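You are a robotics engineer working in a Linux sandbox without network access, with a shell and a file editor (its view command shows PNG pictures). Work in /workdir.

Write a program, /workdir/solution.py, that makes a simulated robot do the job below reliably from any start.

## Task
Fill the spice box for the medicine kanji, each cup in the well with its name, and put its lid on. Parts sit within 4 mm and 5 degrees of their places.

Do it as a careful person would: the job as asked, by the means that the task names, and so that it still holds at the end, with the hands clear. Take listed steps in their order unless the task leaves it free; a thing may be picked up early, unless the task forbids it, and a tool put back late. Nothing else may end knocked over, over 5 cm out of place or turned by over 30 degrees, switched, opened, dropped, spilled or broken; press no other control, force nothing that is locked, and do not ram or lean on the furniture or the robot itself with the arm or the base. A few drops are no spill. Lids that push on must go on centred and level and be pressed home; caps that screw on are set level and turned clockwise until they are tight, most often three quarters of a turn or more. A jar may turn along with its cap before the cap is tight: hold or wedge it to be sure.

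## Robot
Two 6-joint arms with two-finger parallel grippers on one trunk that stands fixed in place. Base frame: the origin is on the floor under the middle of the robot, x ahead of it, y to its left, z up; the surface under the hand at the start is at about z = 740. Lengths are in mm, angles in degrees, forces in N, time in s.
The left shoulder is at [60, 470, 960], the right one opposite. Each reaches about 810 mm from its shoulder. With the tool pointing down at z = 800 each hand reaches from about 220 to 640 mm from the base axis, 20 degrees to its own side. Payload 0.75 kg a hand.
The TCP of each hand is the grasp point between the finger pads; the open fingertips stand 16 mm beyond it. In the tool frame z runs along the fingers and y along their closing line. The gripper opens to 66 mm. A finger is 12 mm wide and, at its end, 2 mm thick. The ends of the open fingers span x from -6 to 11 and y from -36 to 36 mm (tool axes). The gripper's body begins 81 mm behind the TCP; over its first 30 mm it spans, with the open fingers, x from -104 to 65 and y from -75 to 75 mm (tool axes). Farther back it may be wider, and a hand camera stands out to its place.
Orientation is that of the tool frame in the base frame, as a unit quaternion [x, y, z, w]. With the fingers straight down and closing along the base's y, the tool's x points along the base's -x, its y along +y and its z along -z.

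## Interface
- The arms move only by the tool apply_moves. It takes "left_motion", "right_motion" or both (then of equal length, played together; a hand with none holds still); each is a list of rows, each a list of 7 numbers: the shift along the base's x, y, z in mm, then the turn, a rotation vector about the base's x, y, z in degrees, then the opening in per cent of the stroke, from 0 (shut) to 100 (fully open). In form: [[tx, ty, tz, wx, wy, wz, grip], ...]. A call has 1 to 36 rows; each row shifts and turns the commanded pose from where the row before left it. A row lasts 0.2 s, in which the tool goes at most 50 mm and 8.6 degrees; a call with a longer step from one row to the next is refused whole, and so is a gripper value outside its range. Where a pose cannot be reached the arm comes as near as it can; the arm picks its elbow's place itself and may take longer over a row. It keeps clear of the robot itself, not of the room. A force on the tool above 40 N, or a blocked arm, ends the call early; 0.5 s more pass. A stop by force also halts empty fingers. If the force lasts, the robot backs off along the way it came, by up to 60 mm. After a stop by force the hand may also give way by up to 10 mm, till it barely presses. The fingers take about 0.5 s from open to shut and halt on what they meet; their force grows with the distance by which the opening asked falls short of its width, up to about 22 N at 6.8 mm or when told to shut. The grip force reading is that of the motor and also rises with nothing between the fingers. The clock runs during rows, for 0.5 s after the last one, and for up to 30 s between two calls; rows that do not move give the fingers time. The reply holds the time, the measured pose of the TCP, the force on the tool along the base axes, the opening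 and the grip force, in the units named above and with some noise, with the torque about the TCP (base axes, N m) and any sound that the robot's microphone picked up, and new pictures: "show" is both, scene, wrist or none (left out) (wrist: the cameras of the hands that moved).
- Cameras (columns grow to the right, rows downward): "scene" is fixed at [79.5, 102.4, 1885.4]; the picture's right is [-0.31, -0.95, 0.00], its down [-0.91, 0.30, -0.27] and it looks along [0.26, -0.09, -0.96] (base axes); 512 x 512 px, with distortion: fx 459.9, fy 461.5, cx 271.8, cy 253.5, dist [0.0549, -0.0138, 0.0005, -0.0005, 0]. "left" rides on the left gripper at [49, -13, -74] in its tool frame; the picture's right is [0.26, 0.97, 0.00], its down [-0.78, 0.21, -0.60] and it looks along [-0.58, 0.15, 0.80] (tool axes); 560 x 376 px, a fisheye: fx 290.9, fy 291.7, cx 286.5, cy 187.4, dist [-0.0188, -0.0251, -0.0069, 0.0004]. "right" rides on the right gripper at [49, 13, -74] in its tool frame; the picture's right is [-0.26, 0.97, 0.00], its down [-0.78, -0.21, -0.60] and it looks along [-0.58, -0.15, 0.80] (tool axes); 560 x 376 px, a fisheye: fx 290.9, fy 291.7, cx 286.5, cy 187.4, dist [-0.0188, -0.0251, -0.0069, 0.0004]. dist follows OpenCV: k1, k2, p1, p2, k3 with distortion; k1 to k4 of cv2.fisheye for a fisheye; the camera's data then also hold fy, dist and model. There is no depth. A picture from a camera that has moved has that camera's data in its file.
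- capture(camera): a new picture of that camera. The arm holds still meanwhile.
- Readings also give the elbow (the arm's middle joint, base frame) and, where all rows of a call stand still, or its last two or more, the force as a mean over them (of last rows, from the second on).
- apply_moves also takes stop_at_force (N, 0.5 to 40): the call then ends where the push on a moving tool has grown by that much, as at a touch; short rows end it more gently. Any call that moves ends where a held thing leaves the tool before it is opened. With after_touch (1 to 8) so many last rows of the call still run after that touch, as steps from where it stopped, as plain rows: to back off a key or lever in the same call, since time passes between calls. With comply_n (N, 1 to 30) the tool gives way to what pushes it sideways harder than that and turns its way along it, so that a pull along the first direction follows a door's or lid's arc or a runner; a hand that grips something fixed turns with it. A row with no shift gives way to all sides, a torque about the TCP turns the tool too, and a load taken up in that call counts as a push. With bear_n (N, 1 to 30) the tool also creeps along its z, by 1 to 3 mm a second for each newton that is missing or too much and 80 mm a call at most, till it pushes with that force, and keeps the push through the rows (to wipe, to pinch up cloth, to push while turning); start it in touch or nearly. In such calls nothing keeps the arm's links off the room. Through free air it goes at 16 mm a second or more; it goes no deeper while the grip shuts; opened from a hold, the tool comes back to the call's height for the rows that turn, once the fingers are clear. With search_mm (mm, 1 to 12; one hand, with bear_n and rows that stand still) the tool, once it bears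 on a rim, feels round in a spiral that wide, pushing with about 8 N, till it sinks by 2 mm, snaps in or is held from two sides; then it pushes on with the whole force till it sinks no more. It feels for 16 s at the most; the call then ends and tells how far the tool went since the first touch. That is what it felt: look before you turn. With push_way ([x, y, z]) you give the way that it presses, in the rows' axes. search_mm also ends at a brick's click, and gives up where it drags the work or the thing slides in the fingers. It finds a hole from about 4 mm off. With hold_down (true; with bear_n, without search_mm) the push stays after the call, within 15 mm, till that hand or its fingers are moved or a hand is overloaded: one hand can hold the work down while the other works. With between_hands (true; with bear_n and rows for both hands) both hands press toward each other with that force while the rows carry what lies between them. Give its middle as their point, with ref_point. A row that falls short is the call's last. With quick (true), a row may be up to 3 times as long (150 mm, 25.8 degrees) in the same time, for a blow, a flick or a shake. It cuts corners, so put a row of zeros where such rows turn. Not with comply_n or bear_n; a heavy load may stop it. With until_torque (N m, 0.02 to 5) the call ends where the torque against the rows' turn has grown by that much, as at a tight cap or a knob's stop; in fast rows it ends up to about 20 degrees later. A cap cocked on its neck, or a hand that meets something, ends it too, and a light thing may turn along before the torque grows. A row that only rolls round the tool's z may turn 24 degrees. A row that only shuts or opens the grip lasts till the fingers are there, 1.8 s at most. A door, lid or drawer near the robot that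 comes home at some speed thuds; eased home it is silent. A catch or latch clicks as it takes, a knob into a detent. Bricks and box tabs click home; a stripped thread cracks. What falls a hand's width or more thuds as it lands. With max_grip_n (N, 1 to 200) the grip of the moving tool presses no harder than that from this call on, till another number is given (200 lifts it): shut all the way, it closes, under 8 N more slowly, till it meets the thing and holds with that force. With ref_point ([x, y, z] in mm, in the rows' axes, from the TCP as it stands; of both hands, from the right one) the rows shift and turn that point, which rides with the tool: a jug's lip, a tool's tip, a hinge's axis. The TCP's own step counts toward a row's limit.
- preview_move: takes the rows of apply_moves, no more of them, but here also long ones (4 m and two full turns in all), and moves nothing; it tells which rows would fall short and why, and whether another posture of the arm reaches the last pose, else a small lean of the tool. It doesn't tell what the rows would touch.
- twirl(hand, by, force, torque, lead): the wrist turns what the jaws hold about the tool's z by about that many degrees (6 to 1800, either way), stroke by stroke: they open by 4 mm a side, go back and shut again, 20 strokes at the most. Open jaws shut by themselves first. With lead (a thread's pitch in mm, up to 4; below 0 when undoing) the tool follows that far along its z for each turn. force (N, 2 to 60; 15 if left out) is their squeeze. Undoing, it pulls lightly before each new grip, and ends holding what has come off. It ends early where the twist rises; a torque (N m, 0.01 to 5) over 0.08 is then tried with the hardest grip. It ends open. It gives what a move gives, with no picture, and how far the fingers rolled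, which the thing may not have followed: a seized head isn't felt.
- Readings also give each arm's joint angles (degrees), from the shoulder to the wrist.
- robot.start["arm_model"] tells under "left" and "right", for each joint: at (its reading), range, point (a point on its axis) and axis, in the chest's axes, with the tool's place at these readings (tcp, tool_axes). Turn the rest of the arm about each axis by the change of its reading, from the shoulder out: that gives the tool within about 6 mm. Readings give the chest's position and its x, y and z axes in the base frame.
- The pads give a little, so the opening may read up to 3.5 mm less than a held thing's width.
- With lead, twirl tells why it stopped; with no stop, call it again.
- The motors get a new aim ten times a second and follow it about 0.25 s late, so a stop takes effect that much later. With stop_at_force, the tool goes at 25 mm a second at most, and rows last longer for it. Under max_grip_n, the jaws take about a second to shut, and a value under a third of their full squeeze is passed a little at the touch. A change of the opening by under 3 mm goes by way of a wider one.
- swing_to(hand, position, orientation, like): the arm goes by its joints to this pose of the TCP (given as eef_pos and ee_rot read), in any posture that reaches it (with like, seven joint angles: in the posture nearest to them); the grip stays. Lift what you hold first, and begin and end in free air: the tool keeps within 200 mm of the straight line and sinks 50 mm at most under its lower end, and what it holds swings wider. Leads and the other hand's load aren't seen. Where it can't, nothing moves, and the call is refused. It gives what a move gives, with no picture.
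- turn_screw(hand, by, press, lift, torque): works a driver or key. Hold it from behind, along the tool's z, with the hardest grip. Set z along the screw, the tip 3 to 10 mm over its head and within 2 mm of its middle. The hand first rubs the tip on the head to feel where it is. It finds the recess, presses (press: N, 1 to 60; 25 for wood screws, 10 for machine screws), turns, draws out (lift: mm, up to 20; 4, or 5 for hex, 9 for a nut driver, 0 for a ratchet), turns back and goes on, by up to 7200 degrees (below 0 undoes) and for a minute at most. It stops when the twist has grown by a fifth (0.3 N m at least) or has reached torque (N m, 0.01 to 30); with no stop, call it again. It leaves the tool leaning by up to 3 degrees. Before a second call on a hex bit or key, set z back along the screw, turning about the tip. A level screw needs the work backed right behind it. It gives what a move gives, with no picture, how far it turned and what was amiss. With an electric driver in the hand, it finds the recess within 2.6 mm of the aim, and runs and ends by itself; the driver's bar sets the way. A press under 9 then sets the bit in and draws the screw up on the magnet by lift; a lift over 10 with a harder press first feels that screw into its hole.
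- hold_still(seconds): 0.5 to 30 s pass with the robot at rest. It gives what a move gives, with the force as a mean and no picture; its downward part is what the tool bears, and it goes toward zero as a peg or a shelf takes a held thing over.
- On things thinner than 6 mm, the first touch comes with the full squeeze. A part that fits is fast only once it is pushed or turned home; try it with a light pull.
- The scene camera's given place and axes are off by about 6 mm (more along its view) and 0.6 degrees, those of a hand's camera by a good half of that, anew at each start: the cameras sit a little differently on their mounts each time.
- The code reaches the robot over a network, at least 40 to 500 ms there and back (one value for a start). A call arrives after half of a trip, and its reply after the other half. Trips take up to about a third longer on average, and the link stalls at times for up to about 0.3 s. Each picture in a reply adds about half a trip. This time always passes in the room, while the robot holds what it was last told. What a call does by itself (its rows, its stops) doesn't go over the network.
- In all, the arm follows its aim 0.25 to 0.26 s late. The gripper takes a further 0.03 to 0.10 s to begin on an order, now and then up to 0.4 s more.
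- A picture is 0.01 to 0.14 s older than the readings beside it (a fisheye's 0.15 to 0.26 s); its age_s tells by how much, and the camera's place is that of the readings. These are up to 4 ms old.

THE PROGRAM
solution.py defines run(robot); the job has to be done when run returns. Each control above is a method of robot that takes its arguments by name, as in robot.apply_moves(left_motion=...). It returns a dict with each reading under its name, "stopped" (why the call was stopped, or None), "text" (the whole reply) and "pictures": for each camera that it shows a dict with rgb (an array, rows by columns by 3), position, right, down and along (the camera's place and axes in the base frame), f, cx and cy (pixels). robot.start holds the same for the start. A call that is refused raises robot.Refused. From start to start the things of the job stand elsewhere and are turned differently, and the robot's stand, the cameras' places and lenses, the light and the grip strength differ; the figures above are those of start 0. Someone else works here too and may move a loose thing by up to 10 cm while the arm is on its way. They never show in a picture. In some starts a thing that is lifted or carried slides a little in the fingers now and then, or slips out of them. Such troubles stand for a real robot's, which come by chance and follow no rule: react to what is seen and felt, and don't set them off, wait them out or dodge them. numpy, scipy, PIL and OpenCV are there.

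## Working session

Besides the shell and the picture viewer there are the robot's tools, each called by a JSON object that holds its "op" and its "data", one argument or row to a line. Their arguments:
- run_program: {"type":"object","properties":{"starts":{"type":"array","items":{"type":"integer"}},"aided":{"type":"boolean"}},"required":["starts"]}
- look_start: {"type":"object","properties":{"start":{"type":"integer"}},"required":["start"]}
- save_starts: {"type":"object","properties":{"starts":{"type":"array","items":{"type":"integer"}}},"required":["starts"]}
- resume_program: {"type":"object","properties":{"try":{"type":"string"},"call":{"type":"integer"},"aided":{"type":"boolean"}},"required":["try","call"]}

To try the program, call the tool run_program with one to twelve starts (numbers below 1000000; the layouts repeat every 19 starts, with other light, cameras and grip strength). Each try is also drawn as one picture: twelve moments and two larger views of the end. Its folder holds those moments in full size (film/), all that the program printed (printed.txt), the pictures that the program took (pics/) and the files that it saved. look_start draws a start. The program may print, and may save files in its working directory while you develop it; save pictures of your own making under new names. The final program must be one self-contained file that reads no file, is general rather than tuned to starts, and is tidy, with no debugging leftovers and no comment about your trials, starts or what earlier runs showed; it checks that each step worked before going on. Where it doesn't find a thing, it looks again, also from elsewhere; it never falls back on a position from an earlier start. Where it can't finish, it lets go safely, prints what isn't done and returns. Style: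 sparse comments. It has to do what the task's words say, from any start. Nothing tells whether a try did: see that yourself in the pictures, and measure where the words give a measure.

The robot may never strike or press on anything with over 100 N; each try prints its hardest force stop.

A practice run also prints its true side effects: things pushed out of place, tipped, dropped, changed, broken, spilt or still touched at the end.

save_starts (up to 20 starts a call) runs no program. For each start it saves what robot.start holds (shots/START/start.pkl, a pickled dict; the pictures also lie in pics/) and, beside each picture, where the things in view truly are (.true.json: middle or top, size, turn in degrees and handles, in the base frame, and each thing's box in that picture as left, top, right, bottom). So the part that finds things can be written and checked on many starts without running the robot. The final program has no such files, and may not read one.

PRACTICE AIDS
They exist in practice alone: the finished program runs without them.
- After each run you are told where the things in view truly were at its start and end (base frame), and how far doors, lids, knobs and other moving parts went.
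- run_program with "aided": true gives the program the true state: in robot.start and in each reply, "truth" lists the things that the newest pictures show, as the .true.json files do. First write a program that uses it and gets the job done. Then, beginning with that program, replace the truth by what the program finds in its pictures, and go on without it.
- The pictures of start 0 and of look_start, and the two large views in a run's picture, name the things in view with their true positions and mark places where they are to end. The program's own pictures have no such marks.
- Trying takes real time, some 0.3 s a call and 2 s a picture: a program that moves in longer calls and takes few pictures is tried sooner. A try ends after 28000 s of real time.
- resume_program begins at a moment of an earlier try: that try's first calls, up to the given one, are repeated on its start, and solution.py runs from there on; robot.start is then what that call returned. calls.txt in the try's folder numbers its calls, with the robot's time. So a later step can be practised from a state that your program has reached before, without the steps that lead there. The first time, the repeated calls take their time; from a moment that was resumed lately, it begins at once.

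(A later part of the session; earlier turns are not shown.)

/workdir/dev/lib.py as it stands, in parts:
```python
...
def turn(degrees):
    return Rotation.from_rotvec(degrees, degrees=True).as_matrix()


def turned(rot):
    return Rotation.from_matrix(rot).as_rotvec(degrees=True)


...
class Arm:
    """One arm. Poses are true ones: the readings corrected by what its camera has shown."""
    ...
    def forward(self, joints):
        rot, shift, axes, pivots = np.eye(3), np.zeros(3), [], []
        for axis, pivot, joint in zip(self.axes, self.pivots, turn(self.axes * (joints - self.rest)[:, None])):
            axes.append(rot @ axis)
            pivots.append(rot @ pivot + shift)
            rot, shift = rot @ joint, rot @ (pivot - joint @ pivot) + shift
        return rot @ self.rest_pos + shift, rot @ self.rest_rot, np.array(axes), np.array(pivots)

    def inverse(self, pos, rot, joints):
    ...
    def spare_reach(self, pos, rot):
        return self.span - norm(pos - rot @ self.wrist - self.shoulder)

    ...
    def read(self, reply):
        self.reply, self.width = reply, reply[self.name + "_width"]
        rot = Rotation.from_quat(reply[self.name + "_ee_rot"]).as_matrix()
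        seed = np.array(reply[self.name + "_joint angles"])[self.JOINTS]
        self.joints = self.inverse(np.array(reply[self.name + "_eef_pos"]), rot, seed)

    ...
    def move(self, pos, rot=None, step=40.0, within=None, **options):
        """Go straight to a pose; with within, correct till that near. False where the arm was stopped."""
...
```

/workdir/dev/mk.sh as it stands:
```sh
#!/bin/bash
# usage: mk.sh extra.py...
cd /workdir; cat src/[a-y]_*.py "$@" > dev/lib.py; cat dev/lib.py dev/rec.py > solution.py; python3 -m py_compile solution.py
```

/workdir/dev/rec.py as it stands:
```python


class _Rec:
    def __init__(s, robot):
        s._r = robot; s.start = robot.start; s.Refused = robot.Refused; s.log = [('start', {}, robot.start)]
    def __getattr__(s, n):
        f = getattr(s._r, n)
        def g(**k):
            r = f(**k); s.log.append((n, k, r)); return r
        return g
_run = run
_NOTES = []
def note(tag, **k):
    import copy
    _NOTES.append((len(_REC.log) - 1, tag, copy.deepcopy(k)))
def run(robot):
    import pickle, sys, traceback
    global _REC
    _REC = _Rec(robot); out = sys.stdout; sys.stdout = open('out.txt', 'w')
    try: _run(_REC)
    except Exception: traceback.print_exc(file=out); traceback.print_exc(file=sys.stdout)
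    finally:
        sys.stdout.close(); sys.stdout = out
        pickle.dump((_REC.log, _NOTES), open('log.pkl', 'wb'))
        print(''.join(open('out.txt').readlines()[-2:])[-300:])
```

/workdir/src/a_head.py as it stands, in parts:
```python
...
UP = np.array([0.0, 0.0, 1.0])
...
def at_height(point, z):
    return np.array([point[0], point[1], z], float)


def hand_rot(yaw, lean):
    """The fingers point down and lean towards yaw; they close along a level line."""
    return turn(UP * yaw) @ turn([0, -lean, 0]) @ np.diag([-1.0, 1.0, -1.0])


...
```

```bash
cd /workdir; cat > dev/t15.py <<'E'
import sys; sys.path.insert(0,'dev')
from lib import *; import pickle,types
np.set_printoptions(precision=2,suppress=True,linewidth=220,formatter={'float':lambda x:'%6.2f'%x})
log,notes=pickle.load(open(sys.argv[1]+'/log.pkl','rb')); h=sys.argv[2]
a=Arm(types.SimpleNamespace(start=log[0][2]),h); p,R=a.pos,a.rot; jc=a.joints; jm=jc
for i,(n,k,r) in enumerate(log[1:]):
    rows=k.get(h+'_motion')
    if rows is None: continue
    for row in rows: p=p+row[:3]; R=turn(row[3:6])@R
    a.read(r); j=a.inverse(p,R,a.joints)
    if int(sys.argv[3])<=i<int(sys.argv[4]): print('%3d n%2d'%(i,len(rows)),'dc',(j-jc)[[0,1,2,4]],'dm',(a.joints-jm)[[0,1,2,4]],'c-m',(j-a.joints),'F',np.array(r[h+'_contact_force']),r['stopped'] or '')
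    jc=j; jm=a.joints
E
python3 dev/t15.py runs/006_start5 right 0 70; python3 - <<'E'
import pickle
log,notes=pickle.load(open('/workdir/runs/006_start5/log.pkl','rb'))
print(log[20][2]['text'][:1500])
E
```

```text
  2 n 8 dc [ -7.42   8.70  -5.50   0.93] dm [ -7.76   8.56  -5.36   1.58] c-m [  0.34   0.14  -0.15  -1.26  -0.65   0.26] F [ -6.50  -5.50  -2.20] 
  3 n 1 dc [ -0.00  -0.00   0.00  -0.00] dm [ -0.02   0.01  -0.09   0.08] c-m [  0.36   0.13  -0.06  -1.25  -0.73   0.28] F [ -7.20  -5.70  -2.00] 
  4 n 6 dc [  6.78   3.60   8.42 -24.20] dm [  6.82   2.57   9.33 -25.12] c-m [  0.33   1.16  -0.97  -0.82   0.20   0.74] F [ -0.40  -0.80   1.90] 
  5 n 1 dc [ -0.00   0.00  -0.00   0.00] dm [  0.03   0.05  -0.05   0.08] c-m [  0.30   1.11  -0.92  -0.73   0.11   0.69] F [  0.00  -1.70   1.00] 
  6 n 6 dc [ -7.55 -10.76  26.30 -35.11] dm [ -7.95  -8.99  25.25 -34.05] c-m [  0.70  -0.66   0.13  -3.05  -0.95   2.82] F [  4.50   4.40  -1.50] 
  7 n 1 dc [  0.00   0.00   0.00   0.00] dm [  0.00   0.00   0.00   0.00] c-m [  0.70  -0.66   0.13  -3.05  -0.95   2.82] F [  4.00   5.40  -1.30] 
  8 n 7 dc [ -3.19  18.26 -41.93  44.74] dm [ -2.67  18.00 -42.52  45.60] c-m [  0.18  -0.40   0.72  -1.24  -1.81   0.31] F [ -7.90  -6.10  -0.50] 
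  9 n 1 dc [ -0.00  -0.00   0.00  -0.00] dm [ -0.01   0.02  -0.05   0.03] c-m [  0.19  -0.42   0.77  -1.24  -1.84   0.31] F [ -8.40  -6.30  -0.50] 
 10 n 6 dc [  4.90   8.07 -11.09   7.85] dm [  4.40   7.41  -9.48   6.21] c-m [  0.69   0.25  -0.85  -1.28  -0.20   1.11] F [ -4.40  -5.40  -0.20] 
 11 n 1 dc [ -0.00  -0.00   0.00  -0.00] dm [ -0.01  -0.10   0.18  -0.19] c-m [  0.70   0.34  -1.03  -1.24  -0.01   1.11] F [ -4.80  -5.00  -1.10] 
 12 n 6 dc [  5.77   7.50 -20.95  -9.35] dm [  6.19   9.18 -21.52  -9.77] c-m [  0.28  -1.35  -0.46  -0.77   0.41   0.72] F [  9.30  11.20   1.10] 
 13 n 7 dc [ -5.88  -1.95   7.79  -7.06] dm [ -5.72  -2.01   8.04  -6.94] c-m [  0.12  -1.29  -0.71  -0.63   0.29   0.17] F [ 10.00  12.00   0.50] 
 14 n 2 dc [  1.05   1.85  -1.78   0.38] dm [  0.60  -0.01  -0.65  -0.07] c-m [  0.56   0.57  -1.84  -1.19   0.73   0.37] F [ -9.30 -11.00  -0.90] 
 15 n 2 dc [ -0.68   0.39  -0.20   0.29] dm [ -0.32   0.10   0.35  -0.36] c-m [  0.20   0.86  -2.39  -1.29   1.39   0.87] F [  2.80   3.70   1.00] 
 16 n 2 dc [  0.64  -1.77   1.73  -0.54] dm [  0.36  -0.40   1.55  -0.57] c-m [  0.48  -0.51  -2.21  -1.01   1.42   0.69] F [ 11.10  11.60   0.70] 
 17 n 2 dc [ -0.53   2.52  -3.60   1.87] dm [ -0.17   0.48  -2.49   1.85] c-m [  0.13   1.53  -3.32  -1.01   1.44   0.53] F [ -5.60  -5.70   0.20] 
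 18 n 2 dc [  0.00   0.13   1.32  -0.72] dm [  0.04   0.22   0.78  -0.92] c-m [  0.09   1.44  -2.77  -0.86   1.63   0.61] F [  1.50   2.30   1.60] 
 19 n 2 dc [ -0.03   0.31  -1.59   0.75] dm [ -0.07   1.20  -2.53   1.52] c-m [  0.13   0.55  -1.82  -1.03   0.86   0.59] F [  1.10   1.60   0.60] 
 20 n 4 dc [  0.37  -2.71   7.70  -6.86] dm [  0.01  -1.06   6.84  -6.22] c-m [  0.49  -1.10  -0.96  -0.97   0.22   0.86] F [ 10.10  11.20  -0.60] 
 21 n 2 dc [  0.10   1.16   1.03  -0.90] dm [  0.01   0.03   1.88  -1.72] c-m [  0.57   0.03  -1.81  -1.01   1.05   0.95] F [  7.10   6.50   0.20] 
 22 n 2 dc [  0.08   0.41  -2.07   1.70] dm [  0.02   0.01  -1.24   1.62] c-m [  0.64   0.43  -2.64  -0.95   1.12   0.87] F [ -4.80  -6.60  -1.40] 
 23 n 2 dc [  0.00   0.30  -0.54  -0.24] dm [  0.12   0.18  -1.53   0.42] c-m [  0.51   0.55  -1.65  -0.98   0.46   0.76] F [ -9.50  -9.80  -0.40] 
 24 n 2 dc [ -0.52  -0.03   1.56  -0.70] dm [  0.03   0.34   1.01  -0.85] c-m [ -0.03   0.17  -1.10  -0.92   0.61   0.56] F [  3.50   3.70   0.90] 
 25 n 2 dc [ -0.16  -1.66  -0.14   0.34] dm [ -0.43  -0.16   0.29   0.37] c-m [  0.24  -1.33  -1.53  -1.23   0.58   1.00] F [  0.50   0.20  -2.70] 
 26 n 2 dc [  0.63   0.00  -0.73  -0.10] dm [  0.34  -0.03  -1.68   0.49] c-m [  0.53  -1.29  -0.59  -1.28  -0.01   1.23] F [ -3.20  -2.90  -2.90] 
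 27 n 4 dc [ -0.43   2.06   4.24  -3.87] dm [ -0.06   0.19   5.10  -4.56] c-m [  0.16   0.58  -1.45  -1.22   0.68   1.14] F [  3.50   3.20   1.60] 
 28 n 3 dc [ -0.03   1.62   0.36  -1.89] dm [ -0.03   1.02   1.07  -2.48] c-m [  0.17   1.18  -2.17  -1.22   1.27   1.02] F [  0.40   0.60   1.80] 
 29 n 5 dc [ -0.00  -2.49  -5.94   6.98] dm [ -0.01  -0.73  -5.77   7.37] c-m [  0.18  -0.58  -2.33  -1.11   0.88   0.60] F [ -2.40  -0.90  -3.50] 
 30 n 5 dc [  0.93 -23.97  30.22   4.03] dm [  0.47 -23.51  28.41   4.40] c-m [  0.64  -1.04  -0.53  -1.02   0.51   0.33] F [  6.90   7.50  -0.30] 
 31 n 8 dc [ -5.76   2.04   6.87  -5.97] dm [ -5.50   0.41   6.41  -4.94] c-m [  0.39   0.59  -0.07  -1.36  -0.52   0.89] F [  0.00   0.60   1.60] 
 32 n 2 dc [  0.40  -1.96   0.11  -0.73] dm [  0.04  -0.15   0.02  -0.89] c-m [  0.75  -1.22   0.02  -1.48  -0.35   1.43] F [  6.80   5.60   0.00] 
 33 n 2 dc [  0.05  -0.20   0.40  -0.19] dm [  0.01  -0.23   0.34  -0.28] c-m [  0.79  -1.20   0.08  -1.28  -0.27   1.51] F [  7.80   6.60  -0.50] 
 34 n 2 dc [  0.04   2.10  -0.26   0.79] dm [  0.11   0.60   0.19   0.73] c-m [  0.72   0.31  -0.38  -1.18  -0.21   1.41] F [ -2.00  -2.80   0.80] 
 35 n 2 dc [ -0.37  -2.13  -0.50  -0.53] dm [  0.06  -0.23  -0.50  -0.20] c-m [  0.30  -1.59  -0.38  -1.34  -0.54   1.16] F [  0.00   0.20  -4.10] 
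 36 n 2 dc [ -0.18  -0.06  -0.19   0.53] dm [ -0.16  -0.30  -0.14   0.15] c-m [  0.28  -1.35  -0.43  -1.46  -0.16   1.17] F [  0.80   2.80  -2.30] 
 37 n 2 dc [ -0.07   1.85   0.47  -0.73] dm [ -0.03   0.34  -0.04  -0.37] c-m [  0.24   0.15   0.07  -1.29  -0.51   0.98] F [ -2.50  -1.60   1.60] 
 38 n 4 dc [  0.35   1.65   2.95  -4.45] dm [ -0.01   1.32   3.11  -4.65] c-m [  0.61   0.48  -0.09  -1.50  -0.32   1.10] F [  0.90   1.50   1.00] 
 39 n 2 dc [  0.06   0.18   0.16  -0.33] dm [  0.02   0.14   0.23  -0.38] c-m [  0.65   0.51  -0.17  -1.51  -0.27   1.28] F [  1.20  -0.20   2.00] 
 40 n 2 dc [  0.04   0.04  -0.14   0.37] dm [  0.01  -0.01   0.44  -0.29] c-m [  0.68   0.56  -0.76  -1.43   0.39   1.27] F [  1.00  -0.10   2.10] 
 41 n 2 dc [  0.05   0.15  -0.73   0.58] dm [  0.06   0.06  -0.20   0.76] c-m [  0.67   0.65  -1.29  -1.39   0.21   1.20] F [ -5.90  -5.80   0.50] 
 42 n 2 dc [ -0.00   0.49  -1.33   0.84] dm [ -0.01   0.63  -1.59   1.07] c-m [  0.67   0.51  -1.03  -1.42  -0.02   1.18] F [ -5.40  -5.30  -0.20] 
 43 n 2 dc [  0.00  -2.10   0.82  -1.25] dm [  0.03  -0.19  -0.19  -0.57] c-m [  0.65  -1.41  -0.02  -1.38  -0.69   1.06] F [  4.40   2.80  -2.20] 
 44 n 2 dc [  0.00  -0.51   1.55  -1.04] dm [  0.03  -0.51   1.07  -1.02] c-m [  0.62  -1.40   0.46  -1.32  -0.71   1.04] F [  7.10   5.60  -0.40] 
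 45 n 4 dc [ -0.29   3.62   1.32  -2.22] dm [ -0.01   1.38   2.42  -2.96] c-m [  0.34   0.84  -0.64  -1.29   0.03   1.08] F [  0.40   0.00   1.60] 
 46 n 3 dc [ -0.05   2.12  -0.13  -1.99] dm [  0.00   2.17   0.02  -1.93] c-m [  0.29   0.79  -0.79  -1.29  -0.03   1.16] F [ -1.10  -0.30   1.80] 
 47 n 6 dc [ -0.03  -5.11  -2.74   6.10] dm [ -0.04  -3.36  -2.50   6.28] c-m [  0.30  -0.97  -1.03  -1.33  -0.21   1.13] F [  0.00   0.90  -2.50] 
 48 n 6 dc [ 15.08  13.82 -33.14  20.71] dm [ 14.94  12.82 -33.41  20.63] c-m [  0.45   0.04  -0.76  -1.32  -0.13   0.26] F [ -7.00 -10.00  -1.80] 
 49 n 7 dc [ -5.10  -7.50  14.47  -9.35] dm [ -5.06  -5.54  12.74  -8.38] c-m [  0.41  -1.93   0.98  -1.51  -1.10   0.64] F [  7.50  10.10   0.50] 
 50 n 2 dc [  0.58   2.13   1.41  -0.55] dm [  0.19   0.10   2.40  -1.16] c-m [  0.79   0.10  -0.01  -1.39  -0.49   1.04] F [  1.80   1.10   2.20] 
 51 n 2 dc [  0.12   0.41  -1.73   1.43] dm [  0.15   0.33  -0.87   1.26] c-m [  0.77   0.18  -0.87  -1.39  -0.32   1.08] F [ -5.60  -7.90  -0.50] 
 52 n 2 dc [ -0.40  -2.09  -0.40  -0.74] dm [  0.03  -0.22  -0.47  -0.65] c-m [  0.34  -1.68  -0.79  -1.27  -0.41   1.29] F [  0.70   1.00  -3.30] 
 53 n 2 dc [ -0.07  -0.30   1.21  -0.55] dm [ -0.13  -0.20   0.00  -0.45] c-m [  0.39  -1.78   0.41  -1.42  -0.51   1.14] F [  7.70   9.90  -0.50] 
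 54 n 2 dc [  0.36   2.13   0.40   0.59] dm [  0.02   0.31   0.68   0.63] c-m [  0.74   0.04   0.13  -1.32  -0.55   1.38] F [  0.90   0.80   1.90] 
 55 n 2 dc [  0.01  -1.96  -0.95  -0.20] dm [ -0.00  -0.03  -0.53   0.07] c-m [  0.75  -1.89  -0.28  -1.44  -0.82   0.91] F [  1.40   0.70  -2.60] 
 56 n 4 dc [ -0.01   3.08   4.03  -5.04] dm [  0.05   1.21   3.07  -4.66] c-m [  0.68  -0.01   0.68  -1.33  -1.20   0.60] F [  1.20   1.80   1.30] 
 57 n 2 dc [  0.00  -0.01   0.56  -0.55] dm [  0.04   0.03   0.81  -0.81] c-m [  0.65  -0.05   0.43  -1.24  -0.93   0.55] F [  1.20   2.30   1.70] 
 58 n 2 dc [ -0.00   0.02  -0.73   0.43] dm [  0.01   0.03  -0.02   0.08] c-m [  0.63  -0.07  -0.28  -1.42  -0.58   0.84] F [ -4.70  -5.70   0.50] 
 59 n 2 dc [ -0.33   0.01  -0.44   0.42] dm [ -0.11  -0.07  -0.13   0.43] c-m [  0.41   0.01  -0.59  -1.52  -0.59   1.03] F [ -5.40  -6.40  -0.20] 
 60 n 2 dc [ -0.00   0.28  -0.67   0.39] dm [  0.01   0.20  -0.71   0.51] c-m [  0.39   0.09  -0.56  -1.50  -0.71   1.06] F [ -5.90  -7.90  -0.50] 
 61 n 2 dc [ -0.04   0.06   0.45  -0.21] dm [ -0.06  -0.01   0.05  -0.64] c-m [  0.41   0.16  -0.15  -1.57  -0.28   1.08] F [  1.40   2.80   2.00] 
 62 n 2 dc [  0.39  -1.96   0.07   0.41] dm [  0.04  -0.15  -0.06   0.80] c-m [  0.76  -1.64  -0.03  -1.65  -0.67   1.33] F [  4.90   4.20  -2.00] 
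 63 n 4 dc [ -0.01   3.19   2.16  -3.57] dm [ -0.03   1.33   1.98  -3.46] c-m [  0.78   0.22   0.15  -1.36  -0.77   0.89] F [  1.20   1.30   2.20] 
 64 n 3 dc [  0.05   1.42   1.27  -2.68] dm [  0.25   1.33   1.45  -2.75] c-m [  0.58   0.31  -0.03  -0.98  -0.70   0.41] F [  0.40   0.90   1.40] 
 65 n 6 dc [ -0.54  -4.29  -3.93   5.88] dm [ -0.24  -2.49  -3.27   5.69] c-m [  0.29  -1.49  -0.70  -1.38  -0.51   0.88] F [ -0.30   0.80  -1.80] 
 66 n 3 dc [ -0.00  -1.99 -11.66  13.64] dm [  0.00  -1.41 -13.89  14.98] c-m [  0.29  -2.08   1.53  -1.41  -1.85   0.92] F [ -1.90  -2.50  -2.20] 
 67 n11 dc [-32.02 -56.04  74.48  -5.79] dm [-31.96 -57.71  74.91  -6.78] c-m [  0.22  -0.40   1.10  -1.26  -0.86   0.42] F [  3.50   2.60   0.20] 
t: 31.4
left_eef_pos: [318.7, 380.3, 984.8]
left_ee_rot: [0.17, 0.985, -0.009, -0.001]
left_contact_force: [2.2, -0.6, 0.5]
left_torque: [0.03, 0.02, 0.01]
left_width: 65.9
left_finger_force: 0.0
left_joint angles: [18.4, -14.1, 0.0, 119.8, 1.0, 74.2, -1.5]
left_elbow: [46.0, 472.6, 1264.8]
right_eef_pos: [528.6, -3.2, 901.0]
right_ee_rot: [-0.233, 0.951, 0.064, 0.194]
right_contact_force: [1.1, 1.6, 0.6]
right_torque: [-0.06, 0.04, -0.1]
right_width: 66.1
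right_finger_force: 0.0
right_joint angles: [46.6, 56.9, 0.0, 31.1, -6.1, 69.2, 20.1]
right_elbow: [254.5, -261.9, 1075.3]
right joints allow a turn about the tool's z of: [150.0, -190.0]
chest position: [0.0, 0.2, 960.1]
chest axes: [[1.0, 0.0, 0.0], [0.0, 1.0, 0.0], [0.0, 0.0, 1.0]]
```

```bash
cd /workdir; cat > dev/t16.py <<'E'
import sys; sys.path.insert(0,'dev')
from lib import *; import pickle,types
np.set_printoptions(precision=2,suppress=True,linewidth=220,formatter={'float':lambda x:'%6.2f'%x})
def load(run,h):
    L=pickle.load(open(run+'/log.pkl','rb')); log=L[0]
    a=Arm(types.SimpleNamespace(start=log[0][2]),h); p,R=a.pos,a.rot; D=[]
    for i,(n,k,r) in enumerate(log[1:]):
        rows=k.get(h+'_motion')
        if rows is None: continue
        for row in rows: p=p+row[:3]; R=turn(row[3:6])@R
        a.read(r); j=a.inverse(p,R,a.joints); here,fac,ax,pv=a.forward(a.joints)
        tau=np.cross(ax,here-pv)/1000@np.array(r[h+'_contact_force'])+ax@np.array(r[h+'_torque'])
        D.append((i,j,a.joints,tau,p-here,turned(R@fac.T)))
    return a,D
if __name__=='__main__':
    a,D=load(sys.argv[1],sys.argv[2]); lo,hi=int(sys.argv[3]),int(sys.argv[4])
    D=[d for d in D if lo<=d[0]<hi]
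    for u,v in zip(D,D[1:]): print('%3d'%v[0],'dm',v[2]-u[2],'e',v[1]-v[2],'tau',-v[3])
    E=np.array([d[1]-d[2] for d in D]); T=-np.array([d[3] for d in D])
    A=np.c_[E,np.ones(len(E))]; K=np.linalg.lstsq(A,T,rcond=None)[0]; print(K.T); print((A@K-T).std(0),T.std(0))
E
python3 dev/t16.py runs/006_start5 right 12 65
```

```text
 13 dm [ -5.72  -2.01   8.04   2.61  -6.94  -4.13] e [  0.12  -1.29  -0.71  -0.63   0.29   0.17] tau [ -0.93   1.21   2.96  -0.17   2.87  -0.08]
 14 dm [  0.60  -0.01  -0.65   0.26  -0.07  -0.73] e [  0.56   0.57  -1.84  -1.19   0.73   0.37] tau [  0.81  -1.32  -2.81   0.12  -2.66  -0.05]
 15 dm [ -0.32   0.10   0.35  -0.28  -0.36  -0.08] e [  0.20   0.86  -2.39  -1.29   1.39   0.87] tau [ -0.45   0.79   1.07  -0.09   0.80   0.03]
 16 dm [  0.36  -0.40   1.55  -0.38  -0.57   0.41] e [  0.48  -0.51  -2.21  -1.01   1.42   0.69] tau [ -0.28   1.38   3.16   0.02   2.94   0.03]
 17 dm [ -0.17   0.48  -2.49   0.37   1.85  -0.46] e [  0.13   1.53  -3.32  -1.01   1.44   0.53] tau [  0.11  -0.35  -1.37  -0.01  -1.51  -0.04]
 18 dm [  0.04   0.22   0.78  -0.16  -0.92   0.17] e [  0.09   1.44  -2.77  -0.86   1.63   0.61] tau [ -0.35   1.15   1.02  -0.07   0.55  -0.03]
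 19 dm [ -0.07   1.20  -2.53   0.22   1.52  -0.23] e [  0.13   0.55  -1.82  -1.03   0.86   0.59] tau [ -0.14   0.44   0.49  -0.03   0.32  -0.08]
 20 dm [  0.01  -1.06   6.84  -0.72  -6.22   1.16] e [  0.49  -1.10  -0.96  -0.97   0.22   0.86] tau [ -0.57   0.73   2.70  -0.07   2.60   0.03]
 21 dm [  0.01   0.03   1.88  -0.13  -1.72   0.18] e [  0.57   0.03  -1.81  -1.01   1.05   0.95] tau [  0.20   0.94   2.02   0.21   1.69   0.09]
 22 dm [  0.02   0.01  -1.24   0.08   1.62  -0.17] e [  0.64   0.43  -2.64  -0.95   1.12   0.87] tau [  0.81  -1.57  -2.14   0.14  -1.54   0.04]
 23 dm [  0.12   0.18  -1.53   0.33   0.42   0.13] e [  0.51   0.55  -1.65  -0.98   0.46   0.76] tau [  0.18  -1.30  -2.80  -0.05  -2.47  -0.04]
 24 dm [  0.03   0.34   1.01  -0.16  -0.85   0.11] e [ -0.03   0.17  -1.10  -0.92   0.61   0.56] tau [ -0.08   0.93   1.27   0.00   0.89  -0.01]
 25 dm [ -0.43  -0.16   0.29   0.46   0.37  -0.66] e [  0.24  -1.33  -1.53  -1.23   0.58   1.00] tau [  0.19  -1.63  -0.81   0.01  -0.02  -0.05]
 26 dm [  0.34  -0.03  -1.68  -0.36   0.49   0.24] e [  0.53  -1.29  -0.59  -1.28  -0.01   1.23] tau [ -0.21  -2.20  -1.89  -0.16  -0.94   0.04]
 27 dm [ -0.06   0.19   5.10  -0.32  -4.56   0.89] e [  0.16   0.58  -1.45  -1.22   0.68   1.14] tau [  0.10   1.44   1.54   0.18   0.86   0.07]
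 28 dm [ -0.03   1.02   1.07  -0.22  -2.48   0.55] e [  0.17   1.18  -2.17  -1.22   1.27   1.02] tau [ -0.13   1.22   0.79   0.04   0.22   0.05]
 29 dm [ -0.01  -0.73  -5.77   0.59   7.37  -1.10] e [  0.18  -0.58  -2.33  -1.11   0.88   0.60] tau [ -0.67  -2.40  -1.67  -0.32  -0.57  -0.05]
 30 dm [  0.47 -23.51  28.41   6.67   4.40 -13.17] e [  0.64  -1.04  -0.53  -1.02   0.51   0.33] tau [  0.03   0.13   2.42   0.01   2.04  -0.05]
 31 dm [ -5.50   0.41   6.41   1.33  -4.94  -6.65] e [  0.39   0.59  -0.07  -1.36  -0.52   0.89] tau [ -0.17   0.76   0.51  -0.15   0.01  -0.08]
 32 dm [  0.04  -0.15   0.02  -0.30  -0.89   0.06] e [  0.75  -1.22   0.02  -1.48  -0.35   1.43] tau [  0.22   0.44   2.36   0.05   1.65  -0.01]
 33 dm [  0.01  -0.23   0.34  -0.20  -0.28  -0.02] e [  0.79  -1.20   0.08  -1.28  -0.27   1.51] tau [  0.15   0.20   2.54   0.04   1.86   0.01]
 34 dm [  0.11   0.60   0.19   0.19   0.73   0.48] e [  0.72   0.31  -0.38  -1.18  -0.21   1.41] tau [  0.35   0.28  -0.62   0.13  -0.56   0.05]
 35 dm [  0.06  -0.23  -0.50   0.12  -0.20   0.09] e [  0.30  -1.59  -0.38  -1.34  -0.54   1.16] tau [ -0.05  -2.17  -1.25   0.01  -0.08  -0.02]
 36 dm [ -0.16  -0.30  -0.14   0.18   0.15  -0.22] e [  0.28  -1.35  -0.43  -1.46  -0.16   1.17] tau [ -0.78  -1.07  -0.04  -0.25   0.43  -0.05]
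 37 dm [ -0.03   0.34  -0.04  -0.17  -0.37   0.13] e [  0.24   0.15   0.07  -1.29  -0.51   0.98] tau [ -0.33   0.73  -0.25  -0.02  -0.48   0.08]
 38 dm [ -0.01   1.32   3.11  -0.04  -4.65  -0.08] e [  0.61   0.48  -0.09  -1.50  -0.32   1.10] tau [ -0.25   0.63   0.77  -0.07   0.31  -0.02]
 39 dm [  0.02   0.14   0.23   0.00  -0.38   0.01] e [  0.65   0.51  -0.17  -1.51  -0.27   1.28] tau [  0.49   1.07   0.79   0.15   0.15   0.03]
 40 dm [  0.01  -0.01   0.44  -0.07  -0.29   0.03] e [  0.68   0.56  -0.76  -1.43   0.39   1.27] tau [  0.37   1.12   0.80   0.15   0.14   0.03]
 41 dm [  0.06   0.06  -0.20  -0.02   0.76   0.12] e [  0.67   0.65  -1.29  -1.39   0.21   1.20] tau [  0.17  -0.44  -2.29   0.09  -1.56   0.03]
 42 dm [ -0.01   0.63  -1.59   0.04   1.07  -0.01] e [  0.67   0.51  -1.03  -1.42  -0.02   1.18] tau [  0.11  -0.72  -2.25   0.07  -1.43   0.06]
 43 dm [  0.03  -0.19  -0.19  -0.13  -0.57  -0.10] e [  0.65  -1.41  -0.02  -1.38  -0.69   1.06] tau [  0.52  -0.84   0.73   0.11   0.85  -0.05]
 44 dm [  0.03  -0.51   1.07  -0.08  -1.02   0.06] e [  0.62  -1.40   0.46  -1.32  -0.71   1.04] tau [  0.36   0.46   2.46   0.05   1.65  -0.04]
 45 dm [ -0.01   1.38   2.42   0.14  -2.96  -0.09] e [  0.34   0.84  -0.64  -1.29   0.03   1.08] tau [  0.18   0.84   0.54   0.04   0.06  -0.03]
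 46 dm [  0.00   2.17   0.02   0.00  -1.93  -0.03] e [  0.29   0.79  -0.79  -1.29  -0.03   1.16] tau [ -0.24   0.74   0.12  -0.10  -0.23  -0.04]
 47 dm [ -0.04  -3.36  -2.50   0.15   6.28  -0.12] e [  0.30  -0.97  -1.03  -1.33  -0.21   1.13] tau [ -0.34  -1.27  -0.59  -0.10   0.05  -0.02]
 48 dm [ 14.94  12.82 -33.41   2.80  20.63 -11.29] e [  0.45   0.04  -0.76  -1.32  -0.13   0.26] tau [ -0.30  -1.44  -2.87  -0.05  -2.38  -0.06]
 49 dm [ -5.06  -5.54  12.74   0.88  -8.38  -5.76] e [  0.41  -1.93   0.98  -1.51  -1.10   0.64] tau [  0.02   0.83   2.98  -0.08   2.41  -0.05]
 50 dm [  0.19   0.10   2.40  -0.39  -1.16  -0.05] e [  0.79   0.10  -0.01  -1.39  -0.49   1.04] tau [  0.48   1.29   1.10   0.06   0.36  -0.03]
 51 dm [  0.15   0.33  -0.87  -0.05   1.26   0.13] e [  0.77   0.18  -0.87  -1.39  -0.32   1.08] tau [  0.08  -0.82  -2.43   0.14  -1.86   0.06]
 52 dm [  0.03  -0.22  -0.47   0.04  -0.65  -0.04] e [  0.34  -1.68  -0.79  -1.27  -0.41   1.29] tau [ -0.09  -1.88  -0.84   0.09   0.08   0.08]
 53 dm [ -0.13  -0.20   0.00   0.18  -0.45  -0.08] e [  0.39  -1.78   0.41  -1.42  -0.51   1.14] tau [  0.16   0.31   2.69   0.01   2.35  -0.01]
 54 dm [  0.02   0.31   0.68  -0.20   0.63   0.12] e [  0.74   0.04   0.13  -1.32  -0.55   1.38] tau [  0.07   1.18   0.92  -0.01   0.30   0.06]
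 55 dm [ -0.00  -0.03  -0.53   0.26   0.07   0.63] e [  0.75  -1.89  -0.28  -1.44  -0.82   0.91] tau [  0.35  -1.52  -0.62   0.18   0.09   0.05]
 56 dm [  0.05   1.21   3.07  -0.10  -4.66  -0.59] e [  0.68  -0.01   0.68  -1.33  -1.20   0.60] tau [ -0.03   0.81   0.86  -0.06   0.34  -0.05]
 57 dm [  0.04   0.03   0.81  -0.10  -0.81   0.01] e [  0.65  -0.05   0.43  -1.24  -0.93   0.55] tau [ -0.17   1.12   1.13  -0.10   0.47  -0.07]
 58 dm [  0.01   0.03  -0.02   0.18   0.08  -0.30] e [  0.63  -0.07  -0.28  -1.42  -0.58   0.84] tau [ -0.14  -0.29  -1.70   0.00  -1.34  -0.06]
 59 dm [ -0.11  -0.07  -0.13   0.11   0.43  -0.28] e [  0.41   0.01  -0.59  -1.52  -0.59   1.03] tau [ -0.26  -0.80  -2.21  -0.03  -1.59  -0.04]
 60 dm [  0.01   0.20  -0.71  -0.01   0.51  -0.04] e [  0.39   0.09  -0.56  -1.50  -0.71   1.06] tau [  0.00  -1.11  -2.69   0.11  -1.91  -0.00]
 61 dm [ -0.06  -0.01   0.05   0.07  -0.64  -0.11] e [  0.41   0.16  -0.15  -1.57  -0.28   1.08] tau [ -0.27   1.35   1.38  -0.09   0.60  -0.04]
 62 dm [  0.04  -0.15  -0.06  -0.11   0.80   0.53] e [  0.76  -1.64  -0.03  -1.65  -0.67   1.33] tau [  0.80  -0.73   0.88   0.21   1.07   0.01]
 63 dm [ -0.03   1.33   1.98  -0.21  -3.46   0.04] e [  0.78   0.22   0.15  -1.36  -0.77   0.89] tau [  0.14   1.37   1.10  -0.01   0.33  -0.04]
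 64 dm [  0.25   1.33   1.45  -0.06  -2.75   0.07] e [  0.58   0.31  -0.03  -0.98  -0.70   0.41] tau [ -0.06   0.85   0.64  -0.04   0.16  -0.07]
[[  1.05   0.01  -0.08  -0.18   0.04   0.10  -0.87]
 [ -0.35   0.74   2.35   0.90   2.31   0.12   3.15]
 [ -0.52  -0.26   3.58   1.05   4.23   0.19   4.25]
 [  0.25   0.00  -0.02   0.03   0.02   0.10  -0.18]
 [ -0.64  -0.60   2.37   1.12   2.95   0.33   3.24]
 [  0.04  -0.00  -0.01   0.07   0.01   0.11  -0.04]]
[  0.28   0.63   1.04   0.09   0.77   0.04] [  0.36   1.13   1.76   0.11   1.39   0.05]
```

```bash
cd /workdir; cat > dev/x2.py <<'E'

def run(robot):
    np.set_printoptions(precision=2, suppress=True, linewidth=200, formatter={'float':lambda x:'%6.2f'%x})
    arm = Arm(robot, 'right'); b = 20
    F = turn(UP * b)
    def step(d, n=1, still=1, show=True):
        p, R, j = arm.pos, arm.rot, arm.joints
        arm.read(robot.apply_moves(right_motion=[[*map(float, F @ d / n), 0, 0, 0, 100]] * n + [[0] * 6 + [100]] * still))
        if show: print(np.array(d, float), (arm.pos - p) @ F, turned(arm.rot @ R.T) @ F, arm.joints - j)
    for r in (520, 600, 635):
        goal = at_height(arm.shoulder + F @ [r, 0, 0], 900); rot = hand_rot(b, 15)
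        arm.move(goal + F @ [-25, -15, 20], rot)
        print('r', r, arm.spare_reach(goal, rot))
        step([20, 10, -25], 3); print(arm.joints)
        for i in range(2): step([0, 0, 0])
        for i in range(8): step([0.3, 0.1, -0.2])
        for i in range(3): step([1, 0.3, -1])
        step([-20, 5, -10], 3)
        for i in range(2): step([0, 0, 0])
        for i in range(8): step([-0.3, 0.1, -0.3])
        for i in range(3): step([-1, 0.3, -1])
        for i in range(3): step([0, 0, -8], 2)
        arm.slack[:] = 0
E
dev/mk.sh dev/x2.py
```

```text
(no output)
```

{"op": "run_program", "data": {
  "starts": [5],
  "aided": true
}}

```text
start 5: the program ran to its end; ended at 116 s after 96 calls; force stops 0; side effects: none; picture: runs/007_start5/film.png
truly, at the start (base frame, mm): spice box middle [468.0, -37.0, 760.0], turned -92.0 degrees; turmeric cup middle [431.0, 154.0, 767.0], turned -97.0 degrees; cumin cup middle [357.0, 329.0, 767.0], turned -104.0 degrees; cress cup middle [664.0, 482.0, 763.0], turned 155.0 degrees; ginger cup middle [444.0, 310.0, 767.0], turned 106.0 degrees; pepper cup middle [382.0, 452.0, 763.0], turned 7.0 degrees; fenugreek cup middle [640.0, 306.0, 763.0], turned 133.0 degrees; cardamom cup middle [526.0, 309.0, 767.0], turned -114.0 degrees; spice box lid middle [441.0, -323.0, 775.0], turned -66.0 degrees; mustard cup middle [352.0, 244.0, 767.0], turned -97.0 degrees; chilli cup middle [437.0, 239.0, 767.0], turned -104.0 degrees; cream tray middle [437.0, 239.0, 745.0], turned -94.0 degrees; leaflet middle [730.0, -22.0, 873.0], turned -87.0 degrees
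truly, at the end (base frame, mm): spice box middle [468.0, -37.0, 760.0], turned -92.0 degrees; turmeric cup middle [431.0, 154.0, 767.0], turned -97.0 degrees; cumin cup middle [357.0, 329.0, 767.0], turned -104.0 degrees; cress cup middle [664.0, 482.0, 763.0], turned 155.0 degrees; ginger cup middle [444.0, 310.0, 767.0], turned 106.0 degrees; pepper cup middle [382.0, 452.0, 763.0], turned 7.0 degrees; fenugreek cup middle [640.0, 306.0, 763.0], turned 133.0 degrees; cardamom cup middle [526.0, 309.0, 767.0], turned -114.0 degrees; spice box lid middle [441.0, -323.0, 775.0], turned -66.0 degrees; mustard cup middle [352.0, 244.0, 767.0], turned -97.0 degrees; leaflet middle [730.0, -22.0, 873.0], turned -87.0 degrees; chilli cup middle [437.0, 239.0, 767.0], turned -104.0 degrees; small cooker lid middle [832.0, -432.0, 765.0], turned -90.0 degrees; cream tray middle [437.0, 239.0, 745.0], turned -94.0 degrees
[  0.00   0.00  -8.00] [  1.43   0.12  -1.90] [  0.01  -0.59   0.02] [  0.01  -0.01   0.49   0.02  -1.07  -0.02]
[  0.00   0.00  -8.00] [  0.20   0.25  -3.80] [  0.05  -0.36   0.01] [  0.01  -0.01   0.82   0.06  -1.17  -0.01]
```

```bash
cd /workdir; cat runs/007_start5/out.txt
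```

```text
r 520 118.97286948046633
[ 20.00  10.00 -25.00] [ 20.40   8.11 -26.30] [ -0.08  -0.46   0.01] [  1.14   5.22  -3.02  -0.34  -2.70   1.21]
[ 18.43  26.50  86.38   1.98  53.00  -2.46]
[  0.00   0.00   0.00] [  0.22   0.03   0.10] [ -0.00  -0.00  -0.00] [  0.00   0.03  -0.07  -0.00   0.04   0.01]
[  0.00   0.00   0.00] [  0.13   0.06   0.10] [ -0.00  -0.00   0.00] [  0.01   0.01  -0.05  -0.00   0.03   0.01]
[  0.30   0.10  -0.20] [  0.26   0.12   0.00] [ -0.03  -0.11   0.11] [  0.02  -0.01   0.04  -0.01  -0.14  -0.10]
[  0.30   0.10  -0.20] [ -0.00  -0.00   0.00] [ -0.00   0.00  -0.00] [  0.00   0.00  -0.00  -0.00   0.00   0.00]
[  0.30   0.10  -0.20] [  0.32  -0.01  -0.20] [  0.00  -0.00  -0.00] [ -0.00   0.07  -0.08  -0.00   0.01   0.00]
[  0.30   0.10  -0.20] [  0.09  -0.03  -0.50] [  0.00   0.00   0.00] [ -0.00   0.05   0.01   0.00  -0.07  -0.01]
[  0.30   0.10  -0.20] [  0.13   0.06   0.00] [  0.00  -0.00  -0.00] [  0.01   0.02  -0.04  -0.00   0.02   0.01]
[  0.30   0.10  -0.20] [  0.30   0.53  -0.40] [  0.01  -0.00  -0.11] [  0.07   0.08  -0.05  -0.04  -0.04   0.20]
[  0.30   0.10  -0.20] [  0.13   0.06   0.10] [ -0.00  -0.00  -0.00] [  0.01   0.02  -0.05  -0.00   0.03   0.01]
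[  0.30   0.10  -0.20] [  0.13   0.06  -0.00] [  0.00   0.00  -0.00] [  0.01   0.02  -0.04  -0.00   0.02   0.01]
[  1.00   0.30  -1.00] [  0.39   0.49  -2.30] [  0.04   0.24  -0.01] [  0.05   0.37  -0.19   0.02   0.06   0.06]
[  1.00   0.30  -1.00] [  1.36  -0.07  -1.00] [ -0.02  -0.13   0.02] [  0.00   0.25  -0.19  -0.01  -0.18  -0.02]
[  1.00   0.30  -1.00] [  1.24   0.19  -0.80] [  0.00  -0.00  -0.00] [  0.03   0.28  -0.31  -0.01   0.03   0.03]
[-20.00   5.00 -10.00] [-18.40   3.82 -16.70] [  0.09   0.57   0.11] [  0.39  -1.53   6.03   0.12  -3.93   0.11]
[  0.00   0.00   0.00] [ -0.09   0.03   0.10] [  0.00  -0.00   0.00] [  0.00  -0.02   0.02  -0.00   0.00   0.00]
[  0.00   0.00   0.00] [ -0.09   0.03   0.10] [ -0.02  -0.11  -0.00] [  0.01  -0.08   0.14  -0.02  -0.17   0.02]
[ -0.30   0.10  -0.30] [ -0.04   0.76   0.20] [ -0.08   0.13  -0.12] [  0.14   0.04  -0.13  -0.19   0.21   0.37]
[ -0.30   0.10  -0.30] [ -0.15   0.16   0.10] [ -0.00  -0.00   0.00] [  0.02  -0.04   0.04  -0.01  -0.00   0.02]
[ -0.30   0.10  -0.30] [ -0.32   0.01  -0.60] [ -0.02  -0.11  -0.00] [  0.01  -0.06   0.24  -0.02  -0.30   0.01]
[ -0.30   0.10  -0.30] [ -0.33   0.55  -0.60] [  0.00   0.00   0.00] [  0.07  -0.00   0.14  -0.02  -0.13   0.08]
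[ -0.30   0.10  -0.30] [ -0.09   0.03  -0.00] [ -0.00   0.00  -0.00] [  0.00  -0.02   0.03  -0.00  -0.01   0.00]
[ -0.30   0.10  -0.30] [ -0.29   0.96  -0.10] [  0.00  -0.00   0.00] [  0.12  -0.04   0.09  -0.04  -0.05   0.14]
[ -0.30   0.10  -0.30] [ -0.22  -0.03  -0.40] [ -0.00  -0.00   0.00] [ -0.00  -0.00   0.09   0.00  -0.09  -0.01]
[ -0.30   0.10  -0.30] [  0.26   0.12   0.20] [  0.11  -0.02   0.01] [ -0.03   0.02  -0.07   0.16   0.03  -0.13]
[ -1.00   0.30  -1.00] [ -1.26   0.03  -1.40] [ -0.11   0.02  -0.01] [  0.05  -0.08   0.43  -0.16  -0.34   0.13]
[ -1.00   0.30  -1.00] [ -1.05  -0.26  -1.30] [ -0.00   0.00  -0.00] [ -0.03  -0.06   0.38   0.02  -0.32  -0.05]
[ -1.00   0.30  -1.00] [ -1.32   0.16  -1.10] [ -0.00   0.00   0.00] [  0.02  -0.12   0.44   0.00  -0.32   0.01]
[  0.00   0.00  -8.00] [  0.94   0.83  -2.40] [ -0.01  -0.71   0.01] [  0.11   0.04   0.59   0.00  -1.34   0.06]
[  0.00   0.00  -8.00] [  1.51  -0.23  -2.30] [ -0.01  -0.71   0.01] [ -0.03   0.13   0.42   0.05  -1.25  -0.10]
[  0.00   0.00  -8.00] [  0.38  -0.14  -7.60] [ -0.00  -0.00  -0.00] [ -0.02   0.79   0.32   0.04  -1.11  -0.07]
r 600 41.586828276395636
[ 20.00  10.00 -25.00] [ 20.69   5.98 -24.40] [ -0.03   0.00   0.22] [  0.68   6.17  -6.48  -0.15   0.31   0.50]
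[ 19.03  43.93  57.30   0.29  65.16  -1.05]
[  0.00   0.00   0.00] [  0.22   0.03   0.10] [  0.00  -0.00   0.00] [  0.00   0.05  -0.11  -0.00   0.06   0.00]
[  0.00   0.00   0.00] [  0.13   0.06  -0.00] [ -0.01  -0.11  -0.11] [  0.02  -0.06   0.13  -0.04  -0.19   0.14]
[  0.30   0.10  -0.20] [  0.13   0.06   0.10] [  0.00  -0.00   0.00] [  0.01   0.03  -0.07  -0.00   0.04   0.01]
[  0.30   0.10  -0.20] [  0.03   0.09   0.00] [ -0.00  -0.00  -0.00] [  0.01   0.01  -0.02  -0.00   0.01   0.01]
[  0.30   0.10  -0.20] [  0.73  -0.05  -0.50] [ -0.11   0.02  -0.01] [  0.04   0.23  -0.33  -0.13   0.12   0.08]
[  0.30   0.10  -0.20] [  0.13   0.06  -0.00] [  0.00  -0.00   0.00] [  0.01   0.03  -0.06  -0.00   0.03   0.01]
[  0.30   0.10  -0.20] [  0.07   0.19   0.10] [  0.00  -0.00   0.00] [  0.02   0.01  -0.04  -0.01   0.03   0.02]
[  0.30   0.10  -0.20] [  0.13   0.06  -0.00] [ -0.02  -0.11  -0.00] [  0.01  -0.06   0.13  -0.02  -0.18   0.02]
[  0.30   0.10  -0.20] [  0.13   0.06   0.00] [ -0.00   0.00  -0.00] [  0.01   0.03  -0.06  -0.00   0.03   0.01]
[  0.30   0.10  -0.20] [  0.58   0.43  -1.50] [  0.03   0.11  -0.11] [  0.04   0.32  -0.31  -0.01   0.11   0.16]
[  1.00   0.30  -1.00] [  0.34  -0.23  -0.40] [ -0.00   0.00   0.00] [ -0.02   0.11  -0.12   0.01   0.02  -0.03]
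[  1.00   0.30  -1.00] [  1.18   1.49  -0.10] [ -0.01   0.00   0.11] [  0.15   0.31  -0.56  -0.03   0.25   0.05]
[  1.00   0.30  -1.00] [  0.79   0.14  -2.00] [  0.02   0.11   0.00] [  0.01   0.40  -0.38   0.02   0.09   0.00]
[-20.00   5.00 -10.00] [-19.63   3.95 -20.30] [  0.02   0.82   0.10] [  0.39  -2.89   9.25  -0.06  -5.54   0.31]
[  0.00   0.00   0.00] [ -0.09   0.03   0.10] [ -0.00   0.00   0.00] [  0.00  -0.03   0.03  -0.00  -0.00   0.00]
[  0.00   0.00   0.00] [ -0.09   0.03   0.10] [  0.00   0.00   0.00] [  0.00  -0.03   0.03  -0.00  -0.00   0.00]
[ -0.30   0.10  -0.30] [ -0.19   0.07  -0.60] [ -0.02  -0.11  -0.00] [  0.01  -0.08   0.28  -0.03  -0.32   0.03]
[ -0.30   0.10  -0.30] [ -0.06   0.13   0.10] [ -0.00  -0.00  -0.00] [  0.01  -0.02   0.02  -0.00   0.00   0.02]
[ -0.30   0.10  -0.30] [  0.01   0.32  -0.60] [  0.00  -0.00   0.00] [  0.03   0.04   0.04  -0.01  -0.08   0.04]
[ -0.30   0.10  -0.30] [ -0.09   0.03   0.10] [ -0.00   0.00  -0.00] [  0.00  -0.03   0.03  -0.00  -0.00   0.00]
[ -0.30   0.10  -0.30] [ -0.06   0.13   0.10] [ -0.00   0.00   0.00] [  0.01  -0.02   0.02  -0.00   0.00   0.02]
[ -0.30   0.10  -0.30] [ -0.99   0.79  -1.50] [  0.02   0.11   0.00] [  0.08  -0.04   0.35   0.00  -0.20   0.08]
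[ -0.30   0.10  -0.30] [ -0.09   0.03   0.10] [  0.00   0.00  -0.00] [  0.00  -0.03   0.03  -0.00  -0.00   0.00]
[ -0.30   0.10  -0.30] [ -0.06   0.13   0.10] [ -0.00   0.00   0.00] [  0.01  -0.02   0.02  -0.00   0.00   0.02]
[ -1.00   0.30  -1.00] [ -1.30  -0.06  -1.80] [ -0.00  -0.00  -0.00] [ -0.01  -0.16   0.65   0.00  -0.50  -0.01]
[ -1.00   0.30  -1.00] [ -0.25   0.20  -0.80] [  0.00  -0.00   0.00] [  0.02   0.00   0.15  -0.01  -0.16   0.02]
[ -1.00   0.30  -1.00] [ -1.22   0.44  -0.70] [  0.00  -0.00   0.00] [  0.05  -0.21   0.54  -0.01  -0.32   0.05]
[  0.00   0.00  -8.00] [ -0.03   0.22  -3.10] [ -0.08  -0.46   0.01] [  0.05  -0.08   0.85  -0.11  -1.23   0.08]
[  0.00   0.00  -8.00] [  1.87   0.17  -1.20] [  0.01  -0.69  -0.11] [  0.03   0.03   0.30  -0.03  -1.03   0.16]
[  0.00   0.00  -8.00] [  0.41  -0.04  -3.60] [  0.05  -0.37   0.03] [ -0.03   0.13   0.56   0.07  -1.06  -0.08]
r 635 7.514194918102476
[ 20.00  10.00 -25.00] [ 19.18   6.21 -24.60] [  0.01   0.11   0.11] [  0.65   7.87 -10.33  -0.13   2.58   0.56]
[ 19.24  55.70  34.76   0.10  75.96  -0.76]
[  0.00   0.00   0.00] [  0.03   0.09  -0.00] [ -0.00   0.00   0.00] [  0.01   0.02  -0.03  -0.00   0.01   0.01]
[  0.00   0.00   0.00] [  0.13   0.06   0.00] [  0.00  -0.00   0.00] [  0.01   0.06  -0.12  -0.00   0.06   0.01]
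[  0.30   0.10  -0.20] [  0.35   0.09  -0.50] [  0.00   0.00   0.00] [  0.01   0.17  -0.23  -0.00   0.06   0.01]
[  0.30   0.10  -0.20] [  0.60  -0.11  -0.60] [  0.00  -0.00  -0.00] [ -0.01   0.29  -0.45   0.00   0.16  -0.01]
[  0.30   0.10  -0.20] [  0.13   0.06   0.00] [ -0.00  -0.00   0.00] [  0.01   0.06  -0.12  -0.00   0.06   0.01]
[  0.30   0.10  -0.20] [  0.48   0.14  -0.40] [ -0.00   0.00   0.00] [  0.01   0.23  -0.38  -0.00   0.14   0.02]
[  0.30   0.10  -0.20] [  0.03   0.09   0.20] [  0.00  -0.00  -0.00] [  0.01   0.02  -0.07  -0.00   0.05   0.01]
[  0.30   0.10  -0.20] [  0.03   0.09  -0.00] [  0.00   0.00   0.00] [  0.01   0.02  -0.03  -0.00   0.02   0.01]
[  0.30   0.10  -0.20] [  1.23  -0.13  -0.30] [ -0.01  -0.11  -0.11] [ -0.00   0.43  -0.75  -0.03   0.21   0.12]
[  0.30   0.10  -0.20] [ -0.06   0.13  -0.10] [ -0.00   0.00  -0.00] [  0.01  -0.03   0.08  -0.00  -0.05   0.01]
[  1.00   0.30  -1.00] [  0.70   0.17  -1.40] [ -0.01   0.00   0.11] [  0.01   0.36  -0.43   0.01   0.08  -0.10]
[  1.00   0.30  -1.00] [  0.50  -0.08  -0.80] [ -0.09   0.13  -0.01] [  0.02   0.50  -0.84  -0.10   0.47   0.04]
[  1.00   0.30  -1.00] [  1.18   0.32  -0.70] [ -0.00  -0.00  -0.00] [  0.03   0.65  -1.14  -0.01   0.49   0.03]
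[-20.00   5.00 -10.00] [-20.44   4.67 -23.30] [  0.14   0.80  -0.00] [  0.40  -6.55  17.03   0.04  -9.68   0.42]
[  0.00   0.00   0.00] [ -0.38   0.14  -0.30] [  0.11  -0.02   0.01] [ -0.03  -0.12   0.30   0.13  -0.19  -0.06]
[  0.00   0.00   0.00] [ -0.09   0.03   0.20] [  0.00   0.00   0.00] [  0.00  -0.04   0.04  -0.00   0.00   0.00]
[ -0.30   0.10  -0.30] [ -0.25   0.20  -0.20] [  0.00   0.00  -0.00] [  0.02  -0.07   0.17  -0.00  -0.10   0.02]
[ -0.30   0.10  -0.30] [ -0.06   0.13   0.20] [  0.00  -0.00  -0.00] [  0.01  -0.03   0.02  -0.00   0.01   0.01]
[ -0.30   0.10  -0.30] [ -0.22  -0.03  -1.30] [ -0.00  -0.00  -0.00] [ -0.00  -0.00   0.25   0.00  -0.25  -0.00]
[ -0.30   0.10  -0.30] [ -0.50   0.08  -0.30] [  0.00  -0.00   0.00] [  0.01  -0.14   0.32  -0.00  -0.19   0.01]
[ -0.30   0.10  -0.30] [ -0.25   0.20   0.30] [ -0.00   0.00   0.00] [  0.02  -0.09   0.12  -0.00  -0.03   0.02]
[ -0.30   0.10  -0.30] [ -0.28   0.10  -0.30] [ -0.00  -0.00  -0.00] [  0.01  -0.07   0.19  -0.00  -0.12   0.01]
[ -0.30   0.10  -0.30] [ -0.23   0.83  -0.30] [  0.01  -0.00  -0.11] [  0.09  -0.06   0.17  -0.03  -0.11   0.21]
[ -0.30   0.10  -0.30] [ -0.09   0.03   0.20] [ -0.00   0.00  -0.00] [  0.00  -0.04   0.04  -0.00   0.00   0.00]
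[ -1.00   0.30  -1.00] [ -0.69   0.15  -1.20] [  0.00   0.00   0.00] [  0.01  -0.14   0.51  -0.00  -0.36   0.02]
[ -1.00   0.30  -1.00] [ -1.42   0.20  -1.00] [ -0.00  -0.00  -0.00] [  0.02  -0.36   0.89  -0.00  -0.53   0.02]
[ -1.00   0.30  -1.00] [ -0.54  -0.02  -0.40] [  0.00  -0.00  -0.00] [ -0.00  -0.13   0.33   0.00  -0.20  -0.00]
[  0.00   0.00  -8.00] [ -1.36   0.07  -7.00] [ -0.02  -0.11  -0.00] [  0.01  -0.07   1.51  -0.02  -1.56   0.02]
[  0.00   0.00  -8.00] [  1.43   0.12  -1.90] [  0.01  -0.59   0.02] [  0.01  -0.01   0.49   0.02  -1.07  -0.02]
[  0.00   0.00  -8.00] [  0.20   0.25  -3.80] [  0.05  -0.36   0.01] [  0.01  -0.01   0.82   0.06  -1.17  -0.01]
```

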